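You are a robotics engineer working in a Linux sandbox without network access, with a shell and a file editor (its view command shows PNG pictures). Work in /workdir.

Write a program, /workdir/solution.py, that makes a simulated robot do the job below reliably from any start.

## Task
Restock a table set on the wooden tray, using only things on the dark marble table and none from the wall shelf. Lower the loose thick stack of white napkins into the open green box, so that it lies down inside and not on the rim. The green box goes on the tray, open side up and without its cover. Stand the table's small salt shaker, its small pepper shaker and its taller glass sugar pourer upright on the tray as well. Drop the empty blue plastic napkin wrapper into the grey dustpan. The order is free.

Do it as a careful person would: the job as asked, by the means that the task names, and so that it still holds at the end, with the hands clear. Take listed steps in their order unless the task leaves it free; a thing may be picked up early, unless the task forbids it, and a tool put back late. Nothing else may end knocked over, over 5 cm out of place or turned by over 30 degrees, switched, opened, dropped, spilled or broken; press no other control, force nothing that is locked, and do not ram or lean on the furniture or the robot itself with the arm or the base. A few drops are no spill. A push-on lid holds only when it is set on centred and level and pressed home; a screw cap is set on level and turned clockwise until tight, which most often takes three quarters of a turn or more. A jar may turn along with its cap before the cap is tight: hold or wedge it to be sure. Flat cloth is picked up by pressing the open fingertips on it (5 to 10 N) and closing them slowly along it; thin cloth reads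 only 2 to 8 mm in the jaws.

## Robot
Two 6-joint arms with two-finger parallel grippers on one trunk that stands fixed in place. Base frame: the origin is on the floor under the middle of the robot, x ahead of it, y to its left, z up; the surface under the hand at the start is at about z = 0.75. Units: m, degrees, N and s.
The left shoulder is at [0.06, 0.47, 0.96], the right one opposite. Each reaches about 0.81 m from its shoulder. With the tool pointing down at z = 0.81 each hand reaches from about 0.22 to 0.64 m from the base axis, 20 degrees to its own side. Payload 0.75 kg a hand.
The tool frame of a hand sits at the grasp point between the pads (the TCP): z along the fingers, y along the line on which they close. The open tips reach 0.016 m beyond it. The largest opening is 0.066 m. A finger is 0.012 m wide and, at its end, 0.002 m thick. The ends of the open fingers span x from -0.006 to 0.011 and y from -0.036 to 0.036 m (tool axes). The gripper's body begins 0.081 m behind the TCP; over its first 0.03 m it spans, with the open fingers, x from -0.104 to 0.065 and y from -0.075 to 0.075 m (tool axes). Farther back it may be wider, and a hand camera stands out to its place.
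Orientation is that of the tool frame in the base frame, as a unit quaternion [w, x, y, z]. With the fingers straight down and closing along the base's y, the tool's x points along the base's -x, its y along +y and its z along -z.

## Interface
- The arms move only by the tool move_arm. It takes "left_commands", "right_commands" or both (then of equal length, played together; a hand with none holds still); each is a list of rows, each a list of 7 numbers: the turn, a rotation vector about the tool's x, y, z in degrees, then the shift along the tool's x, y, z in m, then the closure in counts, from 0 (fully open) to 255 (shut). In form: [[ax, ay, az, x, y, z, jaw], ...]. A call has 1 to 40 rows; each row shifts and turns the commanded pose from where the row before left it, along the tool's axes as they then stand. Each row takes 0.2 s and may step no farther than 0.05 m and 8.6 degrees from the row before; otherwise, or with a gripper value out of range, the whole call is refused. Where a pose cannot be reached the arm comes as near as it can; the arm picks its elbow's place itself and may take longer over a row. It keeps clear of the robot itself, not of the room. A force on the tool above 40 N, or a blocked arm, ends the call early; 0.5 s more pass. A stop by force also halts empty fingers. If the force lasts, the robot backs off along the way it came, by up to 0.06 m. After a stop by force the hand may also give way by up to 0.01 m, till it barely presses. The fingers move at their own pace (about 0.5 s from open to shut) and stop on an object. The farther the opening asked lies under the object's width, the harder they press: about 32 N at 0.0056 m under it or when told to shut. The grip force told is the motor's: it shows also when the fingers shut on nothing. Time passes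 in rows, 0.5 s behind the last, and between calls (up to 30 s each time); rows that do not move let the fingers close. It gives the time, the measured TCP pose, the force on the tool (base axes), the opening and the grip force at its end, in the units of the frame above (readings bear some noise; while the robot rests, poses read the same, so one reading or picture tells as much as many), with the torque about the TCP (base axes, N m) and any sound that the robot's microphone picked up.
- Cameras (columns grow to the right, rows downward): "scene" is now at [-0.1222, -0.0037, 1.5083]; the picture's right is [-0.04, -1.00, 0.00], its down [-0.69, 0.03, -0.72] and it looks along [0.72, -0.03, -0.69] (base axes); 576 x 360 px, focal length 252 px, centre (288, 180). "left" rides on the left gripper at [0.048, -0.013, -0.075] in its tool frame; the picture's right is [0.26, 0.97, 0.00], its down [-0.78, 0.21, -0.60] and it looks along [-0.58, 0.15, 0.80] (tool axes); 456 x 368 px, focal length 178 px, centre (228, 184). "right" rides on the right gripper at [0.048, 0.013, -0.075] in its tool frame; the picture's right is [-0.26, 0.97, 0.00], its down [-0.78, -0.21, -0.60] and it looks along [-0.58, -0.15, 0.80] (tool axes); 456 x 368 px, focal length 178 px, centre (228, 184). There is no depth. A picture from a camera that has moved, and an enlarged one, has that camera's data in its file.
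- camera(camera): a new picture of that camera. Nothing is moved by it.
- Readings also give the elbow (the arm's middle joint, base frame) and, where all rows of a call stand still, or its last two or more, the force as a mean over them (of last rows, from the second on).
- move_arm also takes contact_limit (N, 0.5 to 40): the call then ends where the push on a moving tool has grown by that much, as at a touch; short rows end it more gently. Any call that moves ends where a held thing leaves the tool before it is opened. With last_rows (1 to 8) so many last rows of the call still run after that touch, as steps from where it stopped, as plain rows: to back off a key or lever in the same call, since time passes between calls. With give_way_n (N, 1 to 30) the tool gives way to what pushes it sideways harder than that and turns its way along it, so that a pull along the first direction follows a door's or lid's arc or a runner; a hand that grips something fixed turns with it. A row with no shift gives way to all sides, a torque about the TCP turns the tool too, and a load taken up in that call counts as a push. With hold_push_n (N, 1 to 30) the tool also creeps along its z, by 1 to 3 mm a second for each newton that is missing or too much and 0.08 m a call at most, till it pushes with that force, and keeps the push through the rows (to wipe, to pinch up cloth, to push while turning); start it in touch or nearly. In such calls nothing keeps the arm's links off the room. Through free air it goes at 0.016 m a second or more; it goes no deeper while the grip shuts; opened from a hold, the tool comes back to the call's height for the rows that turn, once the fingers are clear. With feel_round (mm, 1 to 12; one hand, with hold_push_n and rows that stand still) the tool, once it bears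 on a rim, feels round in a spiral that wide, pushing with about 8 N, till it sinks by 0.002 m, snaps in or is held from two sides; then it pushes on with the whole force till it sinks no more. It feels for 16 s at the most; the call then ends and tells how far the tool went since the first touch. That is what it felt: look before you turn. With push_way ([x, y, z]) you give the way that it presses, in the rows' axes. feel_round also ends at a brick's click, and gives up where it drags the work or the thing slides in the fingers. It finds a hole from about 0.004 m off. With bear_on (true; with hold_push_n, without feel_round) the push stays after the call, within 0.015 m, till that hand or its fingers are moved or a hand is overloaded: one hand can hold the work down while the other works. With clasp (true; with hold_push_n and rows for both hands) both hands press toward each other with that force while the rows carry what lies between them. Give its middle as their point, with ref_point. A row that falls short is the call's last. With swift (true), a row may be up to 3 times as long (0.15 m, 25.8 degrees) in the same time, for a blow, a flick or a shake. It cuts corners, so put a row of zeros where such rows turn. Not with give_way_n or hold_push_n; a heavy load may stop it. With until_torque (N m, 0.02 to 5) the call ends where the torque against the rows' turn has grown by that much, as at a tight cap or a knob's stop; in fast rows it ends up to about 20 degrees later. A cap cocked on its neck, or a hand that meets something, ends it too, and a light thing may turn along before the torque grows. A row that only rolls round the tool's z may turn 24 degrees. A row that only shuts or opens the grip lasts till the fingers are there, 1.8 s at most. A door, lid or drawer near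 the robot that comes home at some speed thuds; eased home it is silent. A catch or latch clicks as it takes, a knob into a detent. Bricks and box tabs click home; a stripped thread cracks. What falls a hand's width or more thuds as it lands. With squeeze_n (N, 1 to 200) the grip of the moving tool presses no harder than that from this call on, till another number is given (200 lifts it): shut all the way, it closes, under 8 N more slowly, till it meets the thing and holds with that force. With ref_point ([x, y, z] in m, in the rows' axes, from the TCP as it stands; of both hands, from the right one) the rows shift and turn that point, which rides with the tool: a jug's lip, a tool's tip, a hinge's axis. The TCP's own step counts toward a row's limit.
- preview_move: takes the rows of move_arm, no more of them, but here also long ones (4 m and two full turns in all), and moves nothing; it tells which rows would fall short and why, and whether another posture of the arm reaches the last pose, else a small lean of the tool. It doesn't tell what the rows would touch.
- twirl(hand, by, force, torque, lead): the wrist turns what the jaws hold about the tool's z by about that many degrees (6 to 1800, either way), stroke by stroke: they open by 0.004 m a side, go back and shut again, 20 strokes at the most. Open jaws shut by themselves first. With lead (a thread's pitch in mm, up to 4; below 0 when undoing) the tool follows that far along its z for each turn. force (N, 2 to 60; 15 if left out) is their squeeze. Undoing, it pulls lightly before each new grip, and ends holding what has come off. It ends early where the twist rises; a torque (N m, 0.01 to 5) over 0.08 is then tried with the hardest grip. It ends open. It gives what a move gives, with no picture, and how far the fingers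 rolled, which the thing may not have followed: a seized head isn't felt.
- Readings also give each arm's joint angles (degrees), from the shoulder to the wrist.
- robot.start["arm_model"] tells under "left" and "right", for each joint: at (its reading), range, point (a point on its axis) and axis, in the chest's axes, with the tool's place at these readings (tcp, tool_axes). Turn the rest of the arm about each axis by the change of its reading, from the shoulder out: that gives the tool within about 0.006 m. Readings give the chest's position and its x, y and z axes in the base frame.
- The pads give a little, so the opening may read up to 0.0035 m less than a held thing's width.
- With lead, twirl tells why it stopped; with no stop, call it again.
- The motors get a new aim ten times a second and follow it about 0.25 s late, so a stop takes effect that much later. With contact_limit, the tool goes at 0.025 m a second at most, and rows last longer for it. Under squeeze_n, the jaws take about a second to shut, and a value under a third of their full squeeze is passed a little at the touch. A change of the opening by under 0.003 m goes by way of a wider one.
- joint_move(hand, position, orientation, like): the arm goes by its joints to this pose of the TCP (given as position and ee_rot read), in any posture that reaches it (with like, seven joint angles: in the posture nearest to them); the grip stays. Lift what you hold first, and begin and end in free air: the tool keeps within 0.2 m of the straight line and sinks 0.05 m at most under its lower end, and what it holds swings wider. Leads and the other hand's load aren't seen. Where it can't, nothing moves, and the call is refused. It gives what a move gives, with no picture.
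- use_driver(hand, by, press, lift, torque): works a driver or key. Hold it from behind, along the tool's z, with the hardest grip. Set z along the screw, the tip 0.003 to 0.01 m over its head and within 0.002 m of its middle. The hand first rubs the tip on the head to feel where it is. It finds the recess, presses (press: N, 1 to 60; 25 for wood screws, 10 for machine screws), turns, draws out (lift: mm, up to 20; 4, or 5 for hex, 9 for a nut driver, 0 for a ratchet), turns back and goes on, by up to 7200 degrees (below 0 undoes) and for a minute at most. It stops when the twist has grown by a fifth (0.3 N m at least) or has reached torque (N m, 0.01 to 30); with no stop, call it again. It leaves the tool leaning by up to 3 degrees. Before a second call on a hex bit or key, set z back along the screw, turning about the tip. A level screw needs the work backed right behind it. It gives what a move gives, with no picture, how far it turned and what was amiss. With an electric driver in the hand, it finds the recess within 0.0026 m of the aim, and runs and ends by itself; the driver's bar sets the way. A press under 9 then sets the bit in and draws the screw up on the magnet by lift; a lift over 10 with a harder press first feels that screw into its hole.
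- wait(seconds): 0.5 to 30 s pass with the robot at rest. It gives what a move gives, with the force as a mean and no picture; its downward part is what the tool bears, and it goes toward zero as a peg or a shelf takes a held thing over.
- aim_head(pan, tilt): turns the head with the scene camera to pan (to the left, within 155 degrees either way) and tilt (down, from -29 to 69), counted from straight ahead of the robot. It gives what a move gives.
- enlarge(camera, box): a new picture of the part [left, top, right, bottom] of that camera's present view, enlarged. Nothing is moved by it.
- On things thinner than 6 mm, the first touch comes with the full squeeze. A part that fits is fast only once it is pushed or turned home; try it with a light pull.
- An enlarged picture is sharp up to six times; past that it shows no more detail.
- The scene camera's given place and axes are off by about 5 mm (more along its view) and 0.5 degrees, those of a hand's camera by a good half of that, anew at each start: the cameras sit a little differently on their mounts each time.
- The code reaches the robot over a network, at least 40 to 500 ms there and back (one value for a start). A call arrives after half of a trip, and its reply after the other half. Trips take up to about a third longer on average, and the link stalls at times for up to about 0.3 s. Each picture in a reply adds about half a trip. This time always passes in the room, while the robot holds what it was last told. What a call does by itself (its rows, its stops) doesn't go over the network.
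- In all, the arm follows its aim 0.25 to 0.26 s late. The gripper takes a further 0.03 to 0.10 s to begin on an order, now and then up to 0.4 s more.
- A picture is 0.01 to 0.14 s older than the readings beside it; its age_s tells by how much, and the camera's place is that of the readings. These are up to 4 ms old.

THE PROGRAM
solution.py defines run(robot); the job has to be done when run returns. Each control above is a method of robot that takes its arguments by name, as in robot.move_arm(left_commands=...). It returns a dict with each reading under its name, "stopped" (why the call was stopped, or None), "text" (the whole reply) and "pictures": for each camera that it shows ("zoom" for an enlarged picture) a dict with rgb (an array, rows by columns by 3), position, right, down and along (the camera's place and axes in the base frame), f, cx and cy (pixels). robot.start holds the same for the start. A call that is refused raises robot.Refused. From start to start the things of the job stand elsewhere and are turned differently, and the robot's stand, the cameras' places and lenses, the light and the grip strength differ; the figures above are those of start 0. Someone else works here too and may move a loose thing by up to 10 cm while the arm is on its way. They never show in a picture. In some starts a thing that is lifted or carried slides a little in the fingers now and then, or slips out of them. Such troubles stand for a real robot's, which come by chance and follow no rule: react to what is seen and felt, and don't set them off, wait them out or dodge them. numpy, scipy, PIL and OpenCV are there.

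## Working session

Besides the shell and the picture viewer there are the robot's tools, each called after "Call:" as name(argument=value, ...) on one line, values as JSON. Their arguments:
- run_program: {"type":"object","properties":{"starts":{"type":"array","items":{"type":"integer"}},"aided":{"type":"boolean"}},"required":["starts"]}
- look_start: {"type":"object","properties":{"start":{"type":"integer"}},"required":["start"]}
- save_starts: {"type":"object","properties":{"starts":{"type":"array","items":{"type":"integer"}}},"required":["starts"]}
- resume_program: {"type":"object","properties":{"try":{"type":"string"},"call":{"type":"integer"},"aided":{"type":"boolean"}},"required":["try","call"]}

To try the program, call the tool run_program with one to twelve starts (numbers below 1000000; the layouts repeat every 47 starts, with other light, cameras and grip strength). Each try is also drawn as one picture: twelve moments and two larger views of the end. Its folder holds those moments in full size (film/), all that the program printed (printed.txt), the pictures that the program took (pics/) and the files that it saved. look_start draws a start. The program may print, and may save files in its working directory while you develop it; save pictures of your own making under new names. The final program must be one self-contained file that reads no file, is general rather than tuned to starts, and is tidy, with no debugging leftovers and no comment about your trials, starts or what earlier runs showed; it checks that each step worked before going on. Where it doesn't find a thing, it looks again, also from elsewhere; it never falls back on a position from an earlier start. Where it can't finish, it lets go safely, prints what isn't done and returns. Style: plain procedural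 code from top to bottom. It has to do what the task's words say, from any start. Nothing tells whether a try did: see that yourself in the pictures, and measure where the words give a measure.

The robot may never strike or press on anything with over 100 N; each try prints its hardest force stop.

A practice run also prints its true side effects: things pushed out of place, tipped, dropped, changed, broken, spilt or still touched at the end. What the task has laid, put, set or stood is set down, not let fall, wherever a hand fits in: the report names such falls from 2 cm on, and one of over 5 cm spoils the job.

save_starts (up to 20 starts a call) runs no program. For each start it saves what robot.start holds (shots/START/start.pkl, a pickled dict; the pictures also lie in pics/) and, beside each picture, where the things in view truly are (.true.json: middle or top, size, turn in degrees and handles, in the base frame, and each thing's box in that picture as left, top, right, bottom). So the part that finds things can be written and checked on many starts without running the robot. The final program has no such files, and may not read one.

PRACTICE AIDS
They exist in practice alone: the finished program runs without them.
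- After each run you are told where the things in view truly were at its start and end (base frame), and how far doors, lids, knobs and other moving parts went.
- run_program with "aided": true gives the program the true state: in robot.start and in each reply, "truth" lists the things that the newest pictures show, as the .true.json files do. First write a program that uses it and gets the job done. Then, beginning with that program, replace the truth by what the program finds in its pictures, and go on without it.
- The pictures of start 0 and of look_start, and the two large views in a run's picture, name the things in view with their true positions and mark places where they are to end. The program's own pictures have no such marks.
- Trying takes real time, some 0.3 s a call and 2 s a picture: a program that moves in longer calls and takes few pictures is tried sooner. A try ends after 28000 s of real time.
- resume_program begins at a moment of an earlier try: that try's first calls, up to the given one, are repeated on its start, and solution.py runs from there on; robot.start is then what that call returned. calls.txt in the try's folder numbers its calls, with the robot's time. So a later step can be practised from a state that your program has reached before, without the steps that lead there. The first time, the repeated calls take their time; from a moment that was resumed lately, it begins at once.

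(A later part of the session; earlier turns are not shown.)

```bash
cd /workdir; ls; ls runs | tail -20
```

```text
__pycache__
dev
pics
runs
shots
solution.py
start0
011_start3
011_start4
011_start5
011_start6
011_start7
011_start8
011_start9
012_start7
013_start15
013_start7
014_start10
014_start11
014_start12
014_start13
014_start15
014_start7
015_start11
015_start13
015_start21
015_start5
```

```bash
cd /workdir/dev; wc -l *.py; cat core.py
```

```text
  286 act.py
  475 core.py
   32 devlib.py
   23 exp1.py
   18 exp10.py
   52 exp11.py
   22 exp2.py
   22 exp3.py
   26 exp4.py
   28 exp5.py
   51 exp6.py
    6 exp7.py
    7 exp8.py
   35 exp9.py
   10 grid.py
   21 kin.py
   69 lib.py
   11 mont.py
   96 plan.py
   75 reg.py
  205 see.py
   14 t_col.py
    9 t_deck.py
   44 t_fit.py
   17 t_lag.py
   29 t_lag2.py
   14 t_mask.py
   45 t_mount.py
   16 t_prof.py
   20 t_reg.py
   19 t_see.py
   14 t_top.py
   14 t_tray.py
   13 tab.py
   10 tab2.py
 1848 total
import cv2
import numpy as np
from scipy.ndimage import map_coordinates
from scipy.optimize import least_squares, minimize
from scipy.spatial.transform import Rotation

# ---------------------------------------------------------------- robot data
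TABLE = 0.75
SIDE = {"left": 1, "right": -1}
MIRROR = np.diag([1.0, -1.0, 1.0])
UP = np.array([0.0, 0.0, 1.0])
SHOULDER = np.array([0.06, -0.47, 0.96])
UPPER_ARM, FOREARM, HAND, ELBOW_BEND = 0.3059, 0.30, 0.1997, np.radians(11.31)
TOOL_AHEAD = np.array([[0.0, 0, 1], [0, 1, 0], [-1, 0, 0]])
TOOL_DOWN = np.diag([-1.0, 1.0, -1.0])
FRICTION_LAG = np.radians([0.18, 0.78, 0.5, 0.15, 0.3, 0.18])
FULL_OPENING = 0.066
DECK_SHADOW = 0.224
CAMERA_AT = np.array([0.0481, -0.0128, -0.0745])
CAMERA_AXES = Rotation.from_matrix([[0.2562, 0.9666, 0.0], [-0.7756, 0.2054, -0.5968],
                                    [-0.5768, 0.1531, 0.8024]]).as_matrix()
FINGER_EDGES = np.array([[[0.0161, 0.0504, -0.02], [0.0101, 0.0372, 0.01]],
                         [[-0.0020, 0.0328, 0.0066], [-0.0153, 0.0366, -0.03]]])
# Spread of: joint zeros, sag per N m, the map's place, axes and scale, the tool's place and axes.
ERROR_SPREAD = np.r_[np.radians([2, 2, 2, 3, 2, 2.5, 0.15, 0.3, 0.6, 0.6]), 0.008, 0.008, 0.003,
                     np.radians([0.4, 0.4, 0.7]), [0.007] * 3, [0.0012] * 3, np.radians([0.4] * 3)]
LOCAL_SPREAD = np.r_[[0.001] * 3, np.radians([0.15] * 3)]
MAP_STEP, MAP_CORNER, MAP_SHAPE = 0.0015, np.array([0.08, -0.80]), (600, 1040)

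state = {}
arms = {}
things = {}


# ------------------------------------------------------------------ geometry
def rot_x(a):
    return np.array([[1, 0, 0], [0, np.cos(a), -np.sin(a)], [0, np.sin(a), np.cos(a)]])


def rot_y(a):
    return np.array([[np.cos(a), 0, np.sin(a)], [0, 1, 0], [-np.sin(a), 0, np.cos(a)]])


def rot_z(a):
    return np.array([[np.cos(a), -np.sin(a), 0], [np.sin(a), np.cos(a), 0], [0, 0, 1]])


def from_vector(v):
    return Rotation.from_rotvec(v).as_matrix()


def to_vector(R):
    return Rotation.from_matrix(R).as_rotvec()


def heading(yaw):
    return np.array([np.cos(yaw), np.sin(yaw), 0.0])


def wrap(angle, period=2 * np.pi):
    return (angle + period / 2) % period - period / 2


def pointing(yaw, lean=0.0):
    """Tool axes with the fingers down, leaning toward the heading `yaw` and closing across it."""
    return rot_z(yaw) @ rot_y(-lean) @ TOOL_DOWN


def forward(hand, q):
    """Tool pose, joint axes and joint places for six joint angles."""
    waist = rot_z(q[0])
    fore = waist @ rot_y(q[1] + q[2] - np.pi / 2)
    rolled = fore @ rot_x(q[3])
    R = rolled @ rot_y(q[4]) @ rot_x(q[5]) @ TOOL_AHEAD
    elbow = SHOULDER + waist @ rot_y(q[1] + ELBOW_BEND) @ UP * UPPER_ARM
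    wrist = elbow + fore[:, 0] * FOREARM
    p = wrist + R[:, 2] * HAND
    axes = np.array([UP, waist[:, 1], waist[:, 1], fore[:, 0], rolled[:, 1], R[:, 2]])
    places = np.array([SHOULDER, SHOULDER, elbow, wrist, wrist, wrist])
    if hand == "left":
        return MIRROR @ p, MIRROR @ R @ MIRROR, -axes @ MIRROR, places @ MIRROR
    return p, R, axes, places


def inverse(hand, p, R):
    """Joint angles, elbow up, that come nearest to a tool pose."""
    if hand == "left":
        p, R = MIRROR @ p, MIRROR @ R @ MIRROR
    w = p - HAND * R[:, 2] - SHOULDER
    d = np.linalg.norm(w)
    a = np.arccos(np.clip((UPPER_ARM**2 + d * d - FOREARM**2) / (2 * UPPER_ARM * d), -1, 1))
    b = np.arccos(np.clip((UPPER_ARM**2 + FOREARM**2 - d * d) / (2 * UPPER_ARM * FOREARM), -1, 1))
    q = [np.arctan2(w[1], w[0]), np.arctan2(np.hypot(w[0], w[1]), w[2]) - a - ELBOW_BEND, np.pi - b + ELBOW_BEND]
    M = (rot_z(q[0]) @ rot_y(q[1] + q[2] - np.pi / 2)).T @ R @ TOOL_AHEAD.T
    return np.array(q + [np.arctan2(M[1, 0], -M[2, 0]), np.arccos(np.clip(M[0, 0], -1, 1)),
                         np.arctan2(M[0, 1], M[0, 2])])


# ------------------------------------------------- where the hands truly are
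def error_basis(hand, q):
    """How each entry of ERROR_SPREAD shifts and turns the tool in this posture."""
    p, R, axes, places = forward(hand, q)
    J = np.vstack([np.cross(axes, p - places).T, axes.T])
    middles = np.array([places[1] + places[2], places[2] + places[4], places[4] + p]) / 2
    weights = np.array([8.0, 7.0, 9.0])
    torque = [np.cross(UP, middles[k:] - places[j]) @ axes[j] @ weights[k:]
              for j, k in ((1, 0), (2, 1), (3, 2), (4, 2))]
    zero = np.zeros((3, 3))
    lever = p - [0.4, 0, TABLE]
    on_map = np.block([[np.eye(3), np.cross(np.eye(3), lever * UP).T + np.outer(np.cross(UP, lever), UP), np.diag(lever)],
                       [zero, np.eye(3), zero]])
    return np.hstack([J, J[:, 1:5] * torque, on_map, np.block([[R, zero], [zero, R]])]) * ERROR_SPREAD


def error_kernel(q, basis, sightings):
    return np.hstack([basis @ other.T + np.diag(LOCAL_SPREAD**2) * np.exp(-np.sum((q - at) ** 2 * [8, 8, 8, 2, 2, 1]))
                      for at, other, _, _ in sightings])


def learn_error(hand, q, error, spread):
    """Add a measured gap between the read and the true tool pose to the arm's error model."""
    arm = arms[hand]
    seen = arm["sightings"] = arm["sightings"][-39:] + [(q, error_basis(hand, q), error, spread)]
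    K = np.vstack([error_kernel(at, basis, seen) for at, basis, _, _ in seen])
    K += np.diag(np.concatenate([s[3] for s in seen]) ** 2)
    arm["weights"] = np.linalg.solve(K, np.concatenate([s[2] for s in seen]))


def pose_error(hand, q):
    arm = arms[hand]
    if not arm["sightings"]:
        return np.zeros(6)
    return error_kernel(q, error_basis(hand, q), arm["sightings"]) @ arm["weights"]


def pose_at(hand, q):
    p, R = forward(hand, q)[:2]
    error = pose_error(hand, q)
    return p + error[:3], from_vector(error[3:]) @ R


def tool_pose(hand):
    return pose_at(hand, arms[hand]["q"])


def joints_for(hand, p, R):
    q = inverse(hand, p, R)
    for _ in range(3):
        error = pose_error(hand, q)
        q = inverse(hand, p - error[:3], from_vector(-error[3:]) @ R)
    return q


# -------------------------------------------------------------------- moving
def note(reply):
    """Keep the readings of a reply."""
    devnote(reply)  # DEV
    for hand, arm in arms.items():
        w, x, y, z = reply[hand + "_ee_rot"]
        arm["q"] = inverse(hand, np.array(reply[hand + "_position"]), Rotation.from_quat([x, y, z, w]).as_matrix())
        arm["force"] = np.array(reply.get(hand + "_mean force", reply[hand + "_contact_force"]))
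        arm["opening"] = reply[hand + "_opening"]
        arm["grip"] = reply[hand + "_grasp_force"]
    return reply["stopped"]


def jaw_counts(opening):
    return int(np.clip(round(255 * (1 - opening / FULL_OPENING)), 0, 255))


def rows_between(a, b, jaw):
    """Rows that take the commanded pose from a to b within the limits of a row."""
    turn = to_vector(a[1].T @ b[1])
    n = int(max(np.linalg.norm(b[0] - a[0]) / 0.049, np.degrees(np.linalg.norm(turn)) / 8.5)) + 1
    return [np.degrees(turn / n).tolist() + ((a[1] @ from_vector(turn * i / n)).T @ (b[0] - a[0]) / n).tolist() + [jaw]
            for i in range(n)]


def follow(hand, path, opening=None, **options):
    """Play a list of joint postures, leading each joint by its friction. Returns why it stopped, if it did."""
    arm = arms[hand]
    if opening is not None:
        arm["jaw"] = jaw_counts(opening)
    for first in range(0, len(path), 18):
        last, lag, rows = arm["q"], arm["lag"], []
        commanded = forward(hand, last + lag)
        for q in path[first:first + 18]:
            lag = np.clip(lag + 4 * (q - last), -FRICTION_LAG, FRICTION_LAG)
            aim = forward(hand, q + lag)
            rows += rows_between(commanded, aim, arm["jaw"])
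            commanded, last = aim, q
        before = arm["q"]
        stopped = note(state["robot"].move_arm(**{hand + "_commands": rows[:40]}, **options))
        if stopped:
            arm["lag"] = np.zeros(6)
            return stopped
        slack = np.where(np.abs(arm["q"] - before) > FRICTION_LAG, 0, last - arm["q"])
        arm["lag"] = np.clip(lag + slack, -FRICTION_LAG, FRICTION_LAG)
    return None


def bearing(hand, p):
    """The heading from a shoulder to a point."""
    return np.arctan2(p[1] + SIDE[hand] * SHOULDER[1], p[0] - SHOULDER[0])


def line(hand, start, end, step):
    """Joint postures along a straight line between two true tool poses; the wrist turns the way that it can."""
    first, last = (rot_z(-bearing(hand, p)) @ R for p, R in (start, end))
    turn = to_vector(last @ first.T)
    angle = max(np.linalg.norm(turn), np.linalg.norm(to_vector(end[1] @ start[1].T)))
    n = int(max(np.linalg.norm(end[0] - start[0]) / step, angle / min(4 * step, 0.11))) + 1
    shares = np.arange(1, n + 1) / n
    return [joints_for(hand, p, rot_z(bearing(hand, p)) @ from_vector(turn * s) @ first)
            for s, p in zip(shares, start[0] + np.outer(shares, end[0] - start[0]))]


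def move(hand, p, R=None, step=0.03, within=None, opening=None, **options):
    """Go straight to a true tool pose, and correct until the tool is `within` that distance of it."""
    p = np.asarray(p, float)
    R = tool_pose(hand)[1] if R is None else R
    for _ in range(5):
        stopped = follow(hand, line(hand, tool_pose(hand), (p, R), step), opening, **options)
        at, axes = tool_pose(hand)
        devmove(hand, p, R, stopped)  # DEV
        if stopped or within is None:
            break
        if np.linalg.norm(at - p) < within and np.linalg.norm(to_vector(axes @ R.T)) < 10 * within:
            break
    return stopped


def shift(hand, by, **options):
    return move(hand, tool_pose(hand)[0] + by, **options)


def set_jaws(hand, opening, rows=2, **options):
    """Change the opening, evenly over some rows, with the arm standing still."""
    arm = arms[hand]
    counts = np.linspace(arm["jaw"], jaw_counts(opening), rows + 1)[1:]
    arm["jaw"] = jaw_counts(opening)
    commands = [[0, 0, 0, 0, 0, 0, int(c)] for c in [*counts, arm["jaw"], arm["jaw"]]]
    stopped = note(state["robot"].move_arm(**{hand + "_commands": commands}, **options))
    devmove(hand, None, None, stopped)  # DEV
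    return stopped


# ------------------------------------------------------------------- cameras
def camera_axes(view):
    return np.array([view["right"], view["down"], view["along"]], float)


def placed(view, position, axes):
    return dict(view, position=position, right=axes[0], down=axes[1], along=axes[2])


def nudged(view, twist):
    return placed(view, view["position"] + twist[:3], camera_axes(view) @ from_vector(twist[3:]).T)


def project(view, points):
    d = (np.asarray(points, float) - view["position"]) @ camera_axes(view).T
    return np.array([view["cx"], view["cy"]]) + view["f"] * d[..., :2] / np.maximum(d[..., 2:], 1e-3)


def cast(view, pixels, z):
    """Where the rays through some pixels meet the level z."""
    flat = (np.asarray(pixels, float) - [view["cx"], view["cy"]]) / view["f"]
    rays = np.concatenate([flat, np.ones_like(flat[..., :1])], -1) @ camera_axes(view)
    return view["position"] + rays * ((z - view["position"][2]) / rays[..., 2])[..., None]


def sample(image, pixels):
    return map_coordinates(image, [pixels[..., 1] - 0.5, pixels[..., 0] - 0.5], order=1, mode="nearest")


def picture(camera):
    return devnote(state["robot"].camera(camera=camera))["pictures"][camera]


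def enlarged(box):
    """A sharp picture of a part of the head camera's view."""
    return devnote(state["robot"].enlarge(camera="scene", box=[int(b) for b in box]))["pictures"]["zoom"]


def from_head(view):
    """A head-camera picture with the camera's height put right and the robot's own deck marked as hidden."""
    view = dict(view, position=np.array(view["position"]) - UP * state.get("head error", 0))
    height, width = view["rgb"].shape[:2]
    row = project(view, [DECK_SHADOW, 0, TABLE])[1]
    return dict(view, hidden=np.broadcast_to(np.arange(height)[:, None] > row, (height, width)))


def table_view():
    """A sharp head-camera picture of the work area, put together from six enlarged ones."""
    wide = picture("scene")
    state["wide"] = wide
    height, width = wide["rgb"].shape[:2]
    corners = project(wide, [[x, y, TABLE] for x in (0.17, 0.88) for y in (-0.6, 0.68)])
    left, bottom = max(corners[:, 0].min(), 0), min(corners[:, 1].max(), height)
    w = int(np.ceil((min(corners[:, 0].max(), width) - left) / 24)) * 8
    h = w * 5 // 8
    left = min(int(left), width - 3 * w)
    tiles = [enlarged([left + i * w, int(bottom) - (j + 1) * h, left + (i + 1) * w, int(bottom) - j * h])
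             for j in range(2) for i in range(3)]
    k = tiles[0]["f"] / wide["f"]
    view = dict(tiles[0], cx=wide["cx"] * k, cy=wide["cy"] * k)
    size = (int(width * k), int(height * k))
    view["rgb"] = cv2.warpAffine(wide["rgb"], np.array([[k, 0, (k - 1) / 2], [0, k, (k - 1) / 2]]), size)
    for tile in tiles:
        offset = np.array([[1, 0, view["cx"] - tile["cx"]], [0, 1, view["cy"] - tile["cy"]]], float)
        cv2.warpAffine(tile["rgb"], offset, size, dst=view["rgb"], borderMode=cv2.BORDER_TRANSPARENT)
    return view


def close_view(point, radius=0.13):
    """An enlarged head-camera picture around a point."""
    wide = state["wide"]
    height, width = wide["rgb"].shape[:2]
    h = max(30, int(radius * wide["f"] / np.linalg.norm(point - wide["position"]) / 5) * 5)
    w = h * 8 // 5
    u, v = np.clip(project(wide, point), [w, h], [width - w, height - h]).astype(int)
    return from_head(enlarged([u - w, v - h, u + w, v + h]))


def map_points(cells, z=TABLE):
    xy = MAP_CORNER + MAP_STEP * np.asarray(cells, float)
    return np.concatenate([xy, np.full_like(xy[..., :1], z)], -1)


def top_down(view, image, z=TABLE):
    """A picture redrawn on the table's map, as if all in it lay at the level z."""
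    pixels = project(view, map_points(np.moveaxis(np.indices(MAP_SHAPE), 0, -1), z))
    pixels = np.clip(pixels - 0.5, -9, 9999).astype(np.float32)
    return cv2.remap(image, pixels[..., 0], pixels[..., 1], cv2.INTER_LINEAR)


def marble_pattern(view, hidden=None, reach=2.0):
    """The fine pattern of the bare table top on the map, where it could be seen, and its usual colour."""
    rgb = view["rgb"].astype(np.float32)
    flat = top_down(view, rgb if hidden is None else rgb * ~hidden[..., None])
    smooth = cv2.GaussianBlur(flat, (0, 0), 2)
    grey = smooth.mean(2)
    depth = (map_points(np.moveaxis(np.indices(MAP_SHAPE), 0, -1)) - view["position"]) @ view["along"]
    bare = (grey > 8) & (depth < reach)
    sure = bare & state.get("bare", np.ptp(smooth, axis=2) < 0.3 * grey)
    usual = np.median(smooth[sure], axis=0) if sure.any() else np.full(3, 80.0)
    ratio = smooth / usual
    bare &= (ratio.min(2) > 0.5) & (ratio.max(2) < 1.8) & (np.ptp(ratio, axis=2) < 0.2 * ratio.mean(2))
    bare = cv2.erode(bare.astype(np.float32), np.ones((7, 7)))

    def blur(values, sigma):
        return cv2.GaussianBlur(values * bare, (0, 0), sigma) / (cv2.GaussianBlur(bare, (0, 0), sigma) + 1e-4)

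    level = np.log(flat.mean(2) + 5)
    fine = (blur(level, 1.1) - blur(level, 5)) * bare
    return np.clip(fine / (np.sqrt(blur(fine**2, 10)) + 0.006), -2.5, 2.5), bare, usual


def match_marble(view, hidden, search):
    """Correct a hand camera's pose so that the marble it sees matches the head camera's map."""
    for radius, half in ((search, 22), (6, 16), (3, 16)):
        pattern, bare, _ = marble_pattern(view, hidden, 0.45)
        cover = cv2.blur(bare, (2 * half, 2 * half))
        m = half + radius
        seen, mapped = [], []
        for i, j in np.argwhere(cover[m:-m:12, m:-m:12] > 0.6) * 12 + m:
            score = cv2.matchTemplate(state["marble"][i - m:i + m, j - m:j + m],
                                      pattern[i - half:i + half, j - half:j + half], cv2.TM_CCORR)
            a, b = np.unravel_index(score.argmax(), score.shape)
            if score[a, b] > 0.6 * half**2 * cover[i, j] and 0 < min(a, b) and max(a, b) < 2 * radius:
                peak = [(s[2] - s[0]) / (2 * (2 * s[1] - s[0] - s[2]) + 1e-9)
                        for s in (score[a - 1:a + 2, b], score[a, b - 1:b + 2])]
                seen.append([i - 0.5, j - 0.5])
                mapped.append(np.add(seen[-1], peak) + [a - radius, b - radius])
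        if len(seen) < 25:
            return None
        seen, mapped = np.array(seen), np.array(mapped)
        agree = cv2.findHomography(seen, mapped, cv2.RANSAC, 2.0 if radius == search else 1.0, maxIters=5000)[1]
        if agree is None or agree.sum() < 20:
            return None
        agree = agree.ravel() > 0
        pixels, points = project(view, map_points(seen[agree])), map_points(mapped[agree])
        fit = least_squares(lambda x: np.r_[(cast(nudged(view, x), pixels, TABLE) - points)[:, :2].ravel() / 0.001,
                                            x[:3] / 0.02, x[3:] / 0.07], np.zeros(6), loss="soft_l1")
        view = nudged(view, fit.x)
    if agree.sum() < max(35, 0.45 * len(agree)):
        return None
    return dict(view, spread=2 * np.sqrt(np.diag(np.linalg.inv(fit.jac.T @ fit.jac))))


def nominal_mount(hand):
    """A hand camera's place and axes in the tool frame."""
    if hand == "left":
        return CAMERA_AT, CAMERA_AXES
    return MIRROR @ CAMERA_AT, np.diag([-1.0, 1, 1]) @ CAMERA_AXES @ MIRROR


def find_mount(hand, views):
    """Find how the camera sits on the hand from the outline of the open fingers."""
    camera = placed(views[0], *nominal_mount(hand))
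    greys = [view["rgb"].mean(2) for view in views]
    edges = np.concatenate([FINGER_EDGES, FINGER_EDGES @ MIRROR])
    middles = np.repeat([[0.004, 0.04, -0.01], [0.004, -0.04, -0.01]], 2, axis=0)
    points = edges[:, :1] + (edges[:, 1:] - edges[:, :1]) * np.linspace(0, 1, 25)[:, None]
    along = np.diff(project(camera, edges), axis=1)[:, 0]
    out = along[:, ::-1] * [1, -1] / np.linalg.norm(along, axis=1, keepdims=True)
    out *= np.sign(np.sum((project(camera, edges.mean(1)) - project(camera, middles)) * out, 1, keepdims=True))

    def contrast(offsets, width):
        pixels = project(camera, points - offsets[..., None, None, :])
        steps = [1 - (sample(g, pixels - width * out[:, None]) + 5) / (sample(g, pixels + width * out[:, None]) + 5)
                 for g in greys]
        return np.clip(steps, -0.1, 0.55).mean(axis=(0, -1, -2))

    grid = np.stack(np.meshgrid(*[np.arange(-0.009, 0.0091, 0.001)] * 3), -1).reshape(-1, 3)
    best = grid[contrast(grid, 1.5).argmax()]
    simplex = best + np.r_[np.zeros((1, 3)), 0.0005 * np.eye(3)]
    best = minimize(lambda x: -contrast(x, 0.8), best, method="Nelder-Mead",
                    options={"initial_simplex": simplex, "xatol": 2e-5}).x
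    arms[hand]["camera_at"] = camera["position"] + best
    log("mount", hand, best * 1000, contrast(best, 0.8))  # DEV


def finger_mask(hand, view):
    """The part of a hand camera's picture that the fingers may cover."""
    camera = placed(view, arms[hand]["camera_at"], nominal_mount(hand)[1])
    outline = np.array([[x, y, z] for xs, ys, z in (((-0.003, 0.011), (-0.001, 0.003), 0.017),
                                                    ((-0.020, 0.018), (0.002, 0.024), -0.035),
                                                    ((-0.022, 0.029), (0.002, 0.028), -0.052))
                        for x in xs for y in ys]) + [0, arms[hand]["opening"] / 2, 0]
    mask = np.zeros(view["rgb"].shape[:2], np.uint8)
    for finger in (outline, outline @ MIRROR):
        pixels = np.clip(project(camera, finger), -3000, 3000).astype(np.int32)
        cv2.fillConvexPoly(mask, cv2.convexHull(pixels), 1)
    return cv2.dilate(mask, np.ones((5, 5))) > 0


def locate(hand, view):
    """Give a hand camera's picture its true pose, and learn from it where the hand is."""
    arm = arms[hand]
    at, axes = nominal_mount(hand)
    R = Rotation.from_matrix(camera_axes(view).T @ axes).as_matrix()
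    p = view["position"] - R @ at
    q = inverse(hand, p, R)
    hidden = finger_mask(hand, view)

    def on_tool():
        true_p, true_R = pose_at(hand, q)
        return placed(view, true_p + true_R @ arm["camera_at"], axes @ true_R.T)

    found = match_marble(on_tool(), hidden, 14 if len(arm["sightings"]) > 1 else 36)
    if found is not None:
        true_R = camera_axes(found).T @ axes
        error = np.r_[found["position"] - true_R @ arm["camera_at"] - p, to_vector(true_R @ R.T)]
        surprise = error - pose_error(hand, q)
        log("locate", hand, "surprise", (surprise[:3] * 1000).round(1), np.degrees(surprise[3:]).round(1), "sd", (found["spread"][:3] * 1000).round(1))  # DEV
        if len(arm["sightings"]) < 3 or np.linalg.norm(surprise[:3]) < 0.012:
            learn_error(hand, q, error, np.hypot(found["spread"], LOCAL_SPREAD * 0.4))
    else:  # DEV
        log("locate", hand, "no match")  # DEV
    return dict(on_tool(), hidden=hidden, table=marble_pattern(on_tool(), hidden, 0.6)[2])


def hand_view(hand):
    return locate(hand, picture(hand))


def begin(robot):
    state.clear()
    things.clear()
    state["robot"] = robot
    for hand in SIDE:
        arms[hand] = {"jaw": 0, "lag": np.zeros(6), "sightings": [], "camera_at": nominal_mount(hand)[0]}
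    note(robot.start)
```

```bash
cd /workdir/dev; cat see.py plan.py
```

```text
# ------------------------------------------------------------ finding things
def cuboid(length, width, low, high, ahead=0.0):
    return np.array([[ahead + x * length / 2, y * width / 2, z] for x in (-1, 1) for y in (-1, 1) for z in (low, high)])


def ramp(values, low, high):
    return np.clip((values - low) / (high - low), 0, 1)


# Corners of each thing's outline about the middle of its foot, and the turn after which it looks the same.
BLOCKS = {
    "stack": (cuboid(0.103, 0.103, 0, 0.034), np.pi / 2),
    "box": (cuboid(0.116, 0.116, 0, 0.06), np.pi / 2),
    "tray": (np.r_[cuboid(0.26, 0.36, 0, 0.042), cuboid(0.08, 0.36, 0, 0.062)], np.pi),
    "dustpan": (np.r_[cuboid(0.171, 0.245, 0, 0.004, 0.0025), cuboid(0.05, 0.245, 0, 0.05, -0.058)], 2 * np.pi),
}
# Cap radius, foot and top of the cap's band, radius and top of the filling, radius of the foot, and height.
JARS = {
    "pourer": (0.027, 0.1125, 0.1245, 0.0275, 0.082, 0.034, 0.135),
    "salt": (0.0163, 0.067, 0.080, 0.0165, 0.050, 0.021, 0.088),
    "pepper": (0.0163, 0.067, 0.080, 0.0165, 0.050, 0.021, 0.088),
}
TINTS = {
    "stack": lambda r, g, b: ramp(np.minimum(r, b), 1.3, 2.1),
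    "box": lambda r, g, b: ramp(g / r, 1.06, 1.2) * ramp(g / b, 0.92, 1.0),
    "tray": lambda r, g, b: ramp(r / b, 1.2, 1.8),
    "dustpan": lambda r, g, b: ramp(b / r, 1.03, 1.09) * ramp(b / r, 1.4, 1.25) * ramp(g, 0.7, 1.0) * ramp(g, 2.7, 2.3),
    "wrapper": lambda r, g, b: ramp(b / r, 1.3, 1.7),
    "yellow": lambda r, g, b: ramp(r / b, 1.5, 2.0) * ramp(r, 1.2, 1.6) * ramp(r / g, 1.0, 1.1),
}


def colours(view):
    """A picture's red, green and blue as multiples of the marble's."""
    if "colours" not in view:
        smooth = cv2.GaussianBlur(view["rgb"].astype(np.float32), (0, 0), 0.8)
        view["colours"] = np.moveaxis((smooth + 4) / (view.get("table", state["table colour"]) + 4), -1, 0).astype(np.float32)
    return view["colours"]


def tint(view, name):
    """How much each pixel has the colour of a thing, from 0 to 1."""
    if name not in view:
        view[name] = TINTS[name](*colours(view))
    return view[name]


def in_sight(view, pixels):
    height, width = view["rgb"].shape[:2]
    inside = np.all((pixels > 1) & (pixels < [width - 1, height - 1]), -1)
    if "hidden" in view:
        u, v = np.moveaxis(np.where(inside[..., None], pixels, 0).astype(int), -1, 0)
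        inside &= ~view["hidden"][v, u]
    return inside


def outline(view, corners, p, R, count=90):
    """Points of a convex thing that lie on its outline in a picture, and the outward directions there."""
    pixels = project(view, p + corners @ R.T)
    ring = cv2.convexHull(pixels.astype(np.float32), returnPoints=False)[:, 0]
    a, b = ring, np.roll(ring, -1)
    ends = np.r_[0, np.cumsum(np.linalg.norm(corners[b] - corners[a], axis=1))]
    s = (np.arange(count) + 0.5) / count * ends[-1]
    k = np.searchsorted(ends, s) - 1
    points = corners[a[k]] + (corners[b[k]] - corners[a[k]]) * ((s - ends[k]) / np.diff(ends)[k])[:, None]
    along = pixels[b[k]] - pixels[a[k]]
    return points, along[:, ::-1] * [1, -1] / np.linalg.norm(along, axis=1, keepdims=True)


def fit_outline(looks, corners, p, R, spread, reach=0.03):
    """Move a thing, within about `spread` (shift, turn), till its outline meets the edges in some tinted pictures.

    Returns its place, its axes and the share of its outline that lies on an edge."""
    def posed(x):
        return p + x[:3] * spread[:3], from_vector(x[3:] * spread[3:]) @ R

    def gaps(x):
        at, axes = posed(x)
        return np.concatenate([np.sum((project(view, at + points @ axes.T) - edge) * way, 1)
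                               for view, points, edge, way in matches])

    x = np.zeros(6)
    for search in (reach, reach * 0.6, reach * 0.3, 0.006, 0.005):
        at, axes = posed(x)
        matches, visible = [], 0
        for view, image in looks:
            points, out = outline(view, corners, at, axes)
            scale = view["f"] / np.linalg.norm(at + points @ axes.T - view["position"], axis=1, keepdims=True)
            pixels = project(view, at + points @ axes.T)
            probes = pixels[:, None] + (np.linspace(-1.3, 1.3, 53) * search * scale)[..., None] * out[:, None]
            sums = np.cumsum(sample(image, probes), 1)
            steps = (2 * sums[:, 6:-6] - sums[:, :-12] - sums[:, 12:]) / 6
            seen = in_sight(view, probes)
            steps *= seen[:, :-12] & seen[:, 6:-6] & seen[:, 12:]
            best = (steps * (1 - 0.3 * np.linspace(-1, 1, 41) ** 2)).argmax(1)
            good = steps[np.arange(len(best)), best] > 0.3
            edge = (probes[np.arange(len(best)), best + 6] + probes[np.arange(len(best)), best + 7]) / 2
            matches.append((view, points[good], edge[good], (out / scale)[good]))
            visible += max(in_sight(view, pixels).sum(), len(best) / 2)
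        x = least_squares(lambda x: np.r_[gaps(x) / (search / 4), x * 0.5], x, loss="cauchy", max_nfev=15).x
    return *posed(x), np.sum(np.abs(gaps(x)) < 0.0025) / visible


def blobs(view, image, z, width):
    """The patches of a tinted picture that are at least so wide on the map, each as its points at the level z."""
    flat = cv2.blur(top_down(view, image, z), (3, 3)) > 0.5
    disc = cv2.getStructuringElement(cv2.MORPH_ELLIPSE, (int(width / MAP_STEP) | 1,) * 2)
    count, labels = cv2.connectedComponents(cv2.morphologyEx(flat.astype(np.uint8), cv2.MORPH_OPEN, disc))
    return [map_points(np.argwhere(labels == k), z) for k in range(1, count)]


def yaw_of(R):
    return np.arctan2(R[1, 0], R[0, 0])


def fit_block(view, name, p, yaw, reach=0.03):
    """Fit the stack, box, tray or dustpan, standing at the level of p, to a picture."""
    corners, period = BLOCKS[name]
    at, R, score = fit_outline([(view, tint(view, name))], corners, p, rot_z(yaw),
                               np.array([0.1, 0.1, view.get("depth spread", 0.001), 0, 0, 1]), reach)
    return {"p": cast(view, project(view, at), p[2]), "yaw": wrap(yaw_of(R), period), "score": score, "lift": at[2] - p[2]}


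def find_block(view, name, z=TABLE):
    """The stack, box, tray or dustpan as it stands at the level z, or None."""
    corners, period = BLOCKS[name]
    area = np.prod(np.ptp(corners, axis=0)[:2])
    fits = [fit_block(view, name, np.r_[patch.mean(0)[:2], z], yaw)
            for patch in blobs(view, tint(view, name), z + corners[:, 2].max() / 2, 0.03)
            if 0.3 < len(patch) * MAP_STEP**2 / area < 2.6
            for yaw in np.arange(0, period - 0.01, np.pi / 6)]
    return max((fit for fit in fits if fit["score"] > 0.5), key=lambda fit: fit["score"], default=None)


def find_wrapper(view):
    """The middle of the wrapper, and the heading from its blue end to its yellow-edged mouth."""
    patches = blobs(view, tint(view, "wrapper"), TABLE + 0.025, 0.012)
    if not patches:
        return None
    middle = max(patches, key=len).mean(0)
    blue = np.concatenate([patch for patch in patches if np.linalg.norm(patch.mean(0) - middle) < 0.13])
    if len(blue) * MAP_STEP**2 < 0.003:
        return None
    yellow = map_points(np.argwhere(top_down(view, tint(view, "yellow"), TABLE + 0.025) > 0.5))
    yellow = yellow[np.linalg.norm((yellow - blue.mean(0))[:, :2], axis=1) < 0.15]
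    moments = cv2.moments(cv2.convexHull(np.r_[blue, yellow][:, :2].astype(np.float32)))
    p = np.array([moments["m10"] / moments["m00"], moments["m01"] / moments["m00"], TABLE])
    return {"p": p, "yaw": np.arctan2(*(p - blue.mean(0))[1::-1]), "score": 1}


def jar_score(view, name, places, gap):
    """How well a shaker or the pourer, standing at each of some places, explains a picture."""
    cap, low, high, fill, level, _, _ = JARS[name]
    away = (places - view["position"]) * [1, 1, 0]
    away /= np.linalg.norm(away, axis=1, keepdims=True)
    across = np.cross(UP, away)
    if "light" not in view:
        view["light"] = np.log(colours(view).mean(0))

    def light(radius, degrees, z):
        radius, angle, z = np.broadcast_arrays(radius, np.radians(degrees), z)
        points = places[:, None] + (radius * np.cos(angle))[:, None] * away[:, None] \
            + (radius * np.sin(angle))[:, None] * across[:, None] + z[:, None] * UP
        pixels = project(view, points)
        return sample(view["light"], pixels), in_sight(view, pixels)

    def step(inner, outer):
        return np.clip((inner[0] - outer[0]) / 0.3, -1, 1) * inner[1] * outer[1]

    far, near = np.linspace(-90, 90, 13), np.linspace(110, 250, 9)
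    sides, heights = np.repeat([95, -95], 5), np.tile(np.linspace(0.008, level - 0.008, 5), 2)
    sign = -1 if name == "pepper" else 1
    rim = np.abs(step(light(cap - gap, far, high), light(cap + gap, far, high))).mean(1)
    band = step(light(cap - 0.004, near, high + 0.002), light(cap, near, (low + high) / 2)).mean(1)
    under = np.abs(step(light(cap - gap, near, low), light(cap + gap, near, low))).mean(1)
    flanks = sign * step(light(fill - gap, sides, heights), light(fill + gap, sides, heights)).mean(1)
    foot = step(light(fill - gap, near, 0.006), light(fill + gap, near, 0.006)).mean(1)
    top, seen = light(cap * 0.55, np.arange(0, 360, 45), high + 0.005)
    body, body_seen = light(fill, np.repeat([140, 180, 220], 3), np.tile([0.25, 0.55, 0.85], 3) * level)
    shine = (ramp(top, 0.1, 0.5) * ramp(top, 1.2, 0.9) * seen).mean(1)
    filling = ramp(sign * body, 0, 0.3) * ramp(body, 1.0, 0.8)
    parts = np.array([rim, band, under, flanks, foot, shine, (filling * body_seen).mean(1)])
    if len(places) == 1:  # DEV
        return parts[:, 0]  # DEV
    return np.array([2, 1, 1, 1.5, 0.5, 2, 2]) @ parts / 10


def find_jar(view, name, low, high, z=TABLE):
    """The likeliest place of a shaker or the pourer between two corners of the table."""
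    def grid(low, high, step):
        xy = np.mgrid[low[0]:high[0]:step, low[1]:high[1]:step].reshape(2, -1).T
        return np.c_[xy, np.full(len(xy), z)]

    places = grid(low, high, 0.004)
    scores = jar_score(view, name, places, 0.003)
    found = []
    for _ in range(3):
        p = places[scores.argmax()]
        scores[np.linalg.norm(places - p, axis=1) < 0.02] = 0
        fine = grid(p - 0.005, p + 0.005, 0.0005)
        close = jar_score(view, name, fine, 0.0015)
        found.append({"p": fine[close.argmax()], "yaw": 0, "score": close.max()})
    return sorted(found, key=lambda f: -f["score"])


# ------------------------------------------------------------------ planning
TRAY_FLOOR = TABLE + 0.009
# What each thing takes up: middle (x, y), half length, half width, rounding and height, in its own axes.
SOLIDS = {
    "deck": [(0, 0, 0.18, 0.7, 0, 0.085)],
    "stack": [(0, 0, 0.052, 0.052, 0, 0.034)],
    "box": [(0, 0, 0.058, 0.058, 0, 0.06)],
    "tray": [(0.122, 0, 0.008, 0.18, 0, 0.042), (-0.122, 0, 0.008, 0.18, 0, 0.042),
             (0, 0.172, 0.13, 0.008, 0, 0.062), (0, -0.172, 0.13, 0.008, 0, 0.062)],
    "dustpan": [(0.025, 0, 0.108, 0.123, 0, 0.05), (-0.145, 0, 0.066, 0.014, 0, 0.064)],
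    "wrapper": [(0, 0, 0.09, 0.09, 0, 0.042)],
    "pourer": [(0, 0, 0, 0, 0.034, 0.135)],
    "salt": [(0, 0, 0, 0, 0.021, 0.088)],
    "pepper": [(0, 0, 0, 0, 0.021, 0.088)],
}
FINGER_SHAPE = ((0.016, -0.002, 0.010, 0.002), (-0.005, -0.009, 0.013, 0.011), (-0.025, -0.015, 0.016, 0.02),
                (-0.05, -0.02, 0.028, 0.028), (-0.07, -0.02, 0.028, 0.03))
JOINT_LIMITS = np.radians([[-170, -100, 34, -160, 15, -160], [170, 67, 160, 160, 121, 160]])


def hand_points(p, R, opening):
    """Points all over the fingers and the gripper's body."""
    fingers = [[x, side * (opening / 2 + y), z] for z, front, back, thick in FINGER_SHAPE
               for x in (front, back) for y in (0, thick) for side in (-1, 1)]
    body = np.mgrid[-0.104:0.065:8j, -0.075:0.075:7j, -0.081:-0.111:2j].reshape(3, -1).T
    return p + np.r_[fingers, body] @ R.T


def footprint(name, p, yaw):
    """Points round the foot of a thing."""
    _, _, length, width, rounding, _ = SOLIDS[name][0]
    ways = np.array([heading(a) for a in np.arange(24) * np.pi / 12])
    return p + (ways / np.abs(ways).max(1, keepdims=True) * [length, width, 0] + ways * rounding) @ rot_z(yaw).T


def clearance(points, skip=(), among=None):
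    """The least distance from some points to the known things."""
    least = np.inf
    for name, thing in (things if among is None else among).items():
        if name not in skip:
            local = (points - thing["p"]) @ rot_z(thing["yaw"])
            for x, y, length, width, rounding, height in SOLIDS[name]:
                outside = np.abs(local[:, :2] - [x, y]) - [length, width]
                beside = np.hypot(*np.maximum(outside, 0).T) + np.minimum(outside.max(1), 0) - rounding
                least = min(least, np.maximum(beside, local[:, 2] - height).min())
    return least


def strain(hand, p, R):
    """How awkward a tool pose is for the arm: near 0 when it is easy, and above 10 when it is out of reach."""
    q = inverse(hand, p, R)
    margin = np.minimum(q - JOINT_LIMITS[0], JOINT_LIMITS[1] - q).min()
    across = abs(wrap(yaw_of(R @ TOOL_DOWN) - bearing(hand, p)))
    if margin < 0 or across > np.radians(88):
        return 20 - margin
    return 3 * np.exp(-margin / 0.15) + 0.3 * across**2


def cost(hand, p, R, opening, skip=(), among=None):
    """How awkward and how cramped a tool pose is; above 10 it won't do."""
    room = clearance(hand_points(p, R, opening), skip, among)
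    return strain(hand, p, R) + 10 * np.exp(-(room - 0.003) / 0.008)


def tray_spots(margin):
    """Places on the tray's floor that lie at least so far from its walls."""
    tray = things["tray"]
    spots = np.mgrid[margin - 0.114:0.114 - margin:7j, margin - 0.164:0.164 - margin:11j, 0:0:1j].reshape(3, -1).T
    return tray["p"] * [1, 1, 0] + spots @ rot_z(tray["yaw"]).T + UP * TRAY_FLOOR


def wall_grip(p, yaw, side, lean):
    """The tool pose that pinches the left (1) or right (-1) wall of a box whose walls run along `yaw`."""
    R = pointing(yaw, lean)
    tips = p + side * 0.0567 * R[:, 1] + UP * 0.043
    return tips - 0.016 * R[:, 2] - 0.004 * R[:, 0] + heading(yaw) * 0.008 * np.tan(lean), R


def box_places(spots, side, lean, among=None):
    """Ways to set the box down at some spots with the left hand, each with its cost."""
    for spot in spots:
        for turn in np.arange(12) * np.pi / 6:
            yaw = things["tray"]["yaw"] + turn
            p, R = wall_grip(spot, yaw, side, lean)
            if strain("left", p, R) < 10:
                room = clearance(footprint("box", spot, yaw), ("box",), among)
                yield cost("left", p, R, 0.025, ("box",), among) + 10 * np.exp(-(room - 0.005) / 0.005), spot, yaw


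def box_spot():
    """The place on the tray that is kept for the box."""
    spots = tray_spots(0.075)
    spot = min(spots, key=lambda p: np.linalg.norm(p - MIRROR @ SHOULDER))
    return {"p": spot, "yaw": things["tray"]["yaw"]}
```

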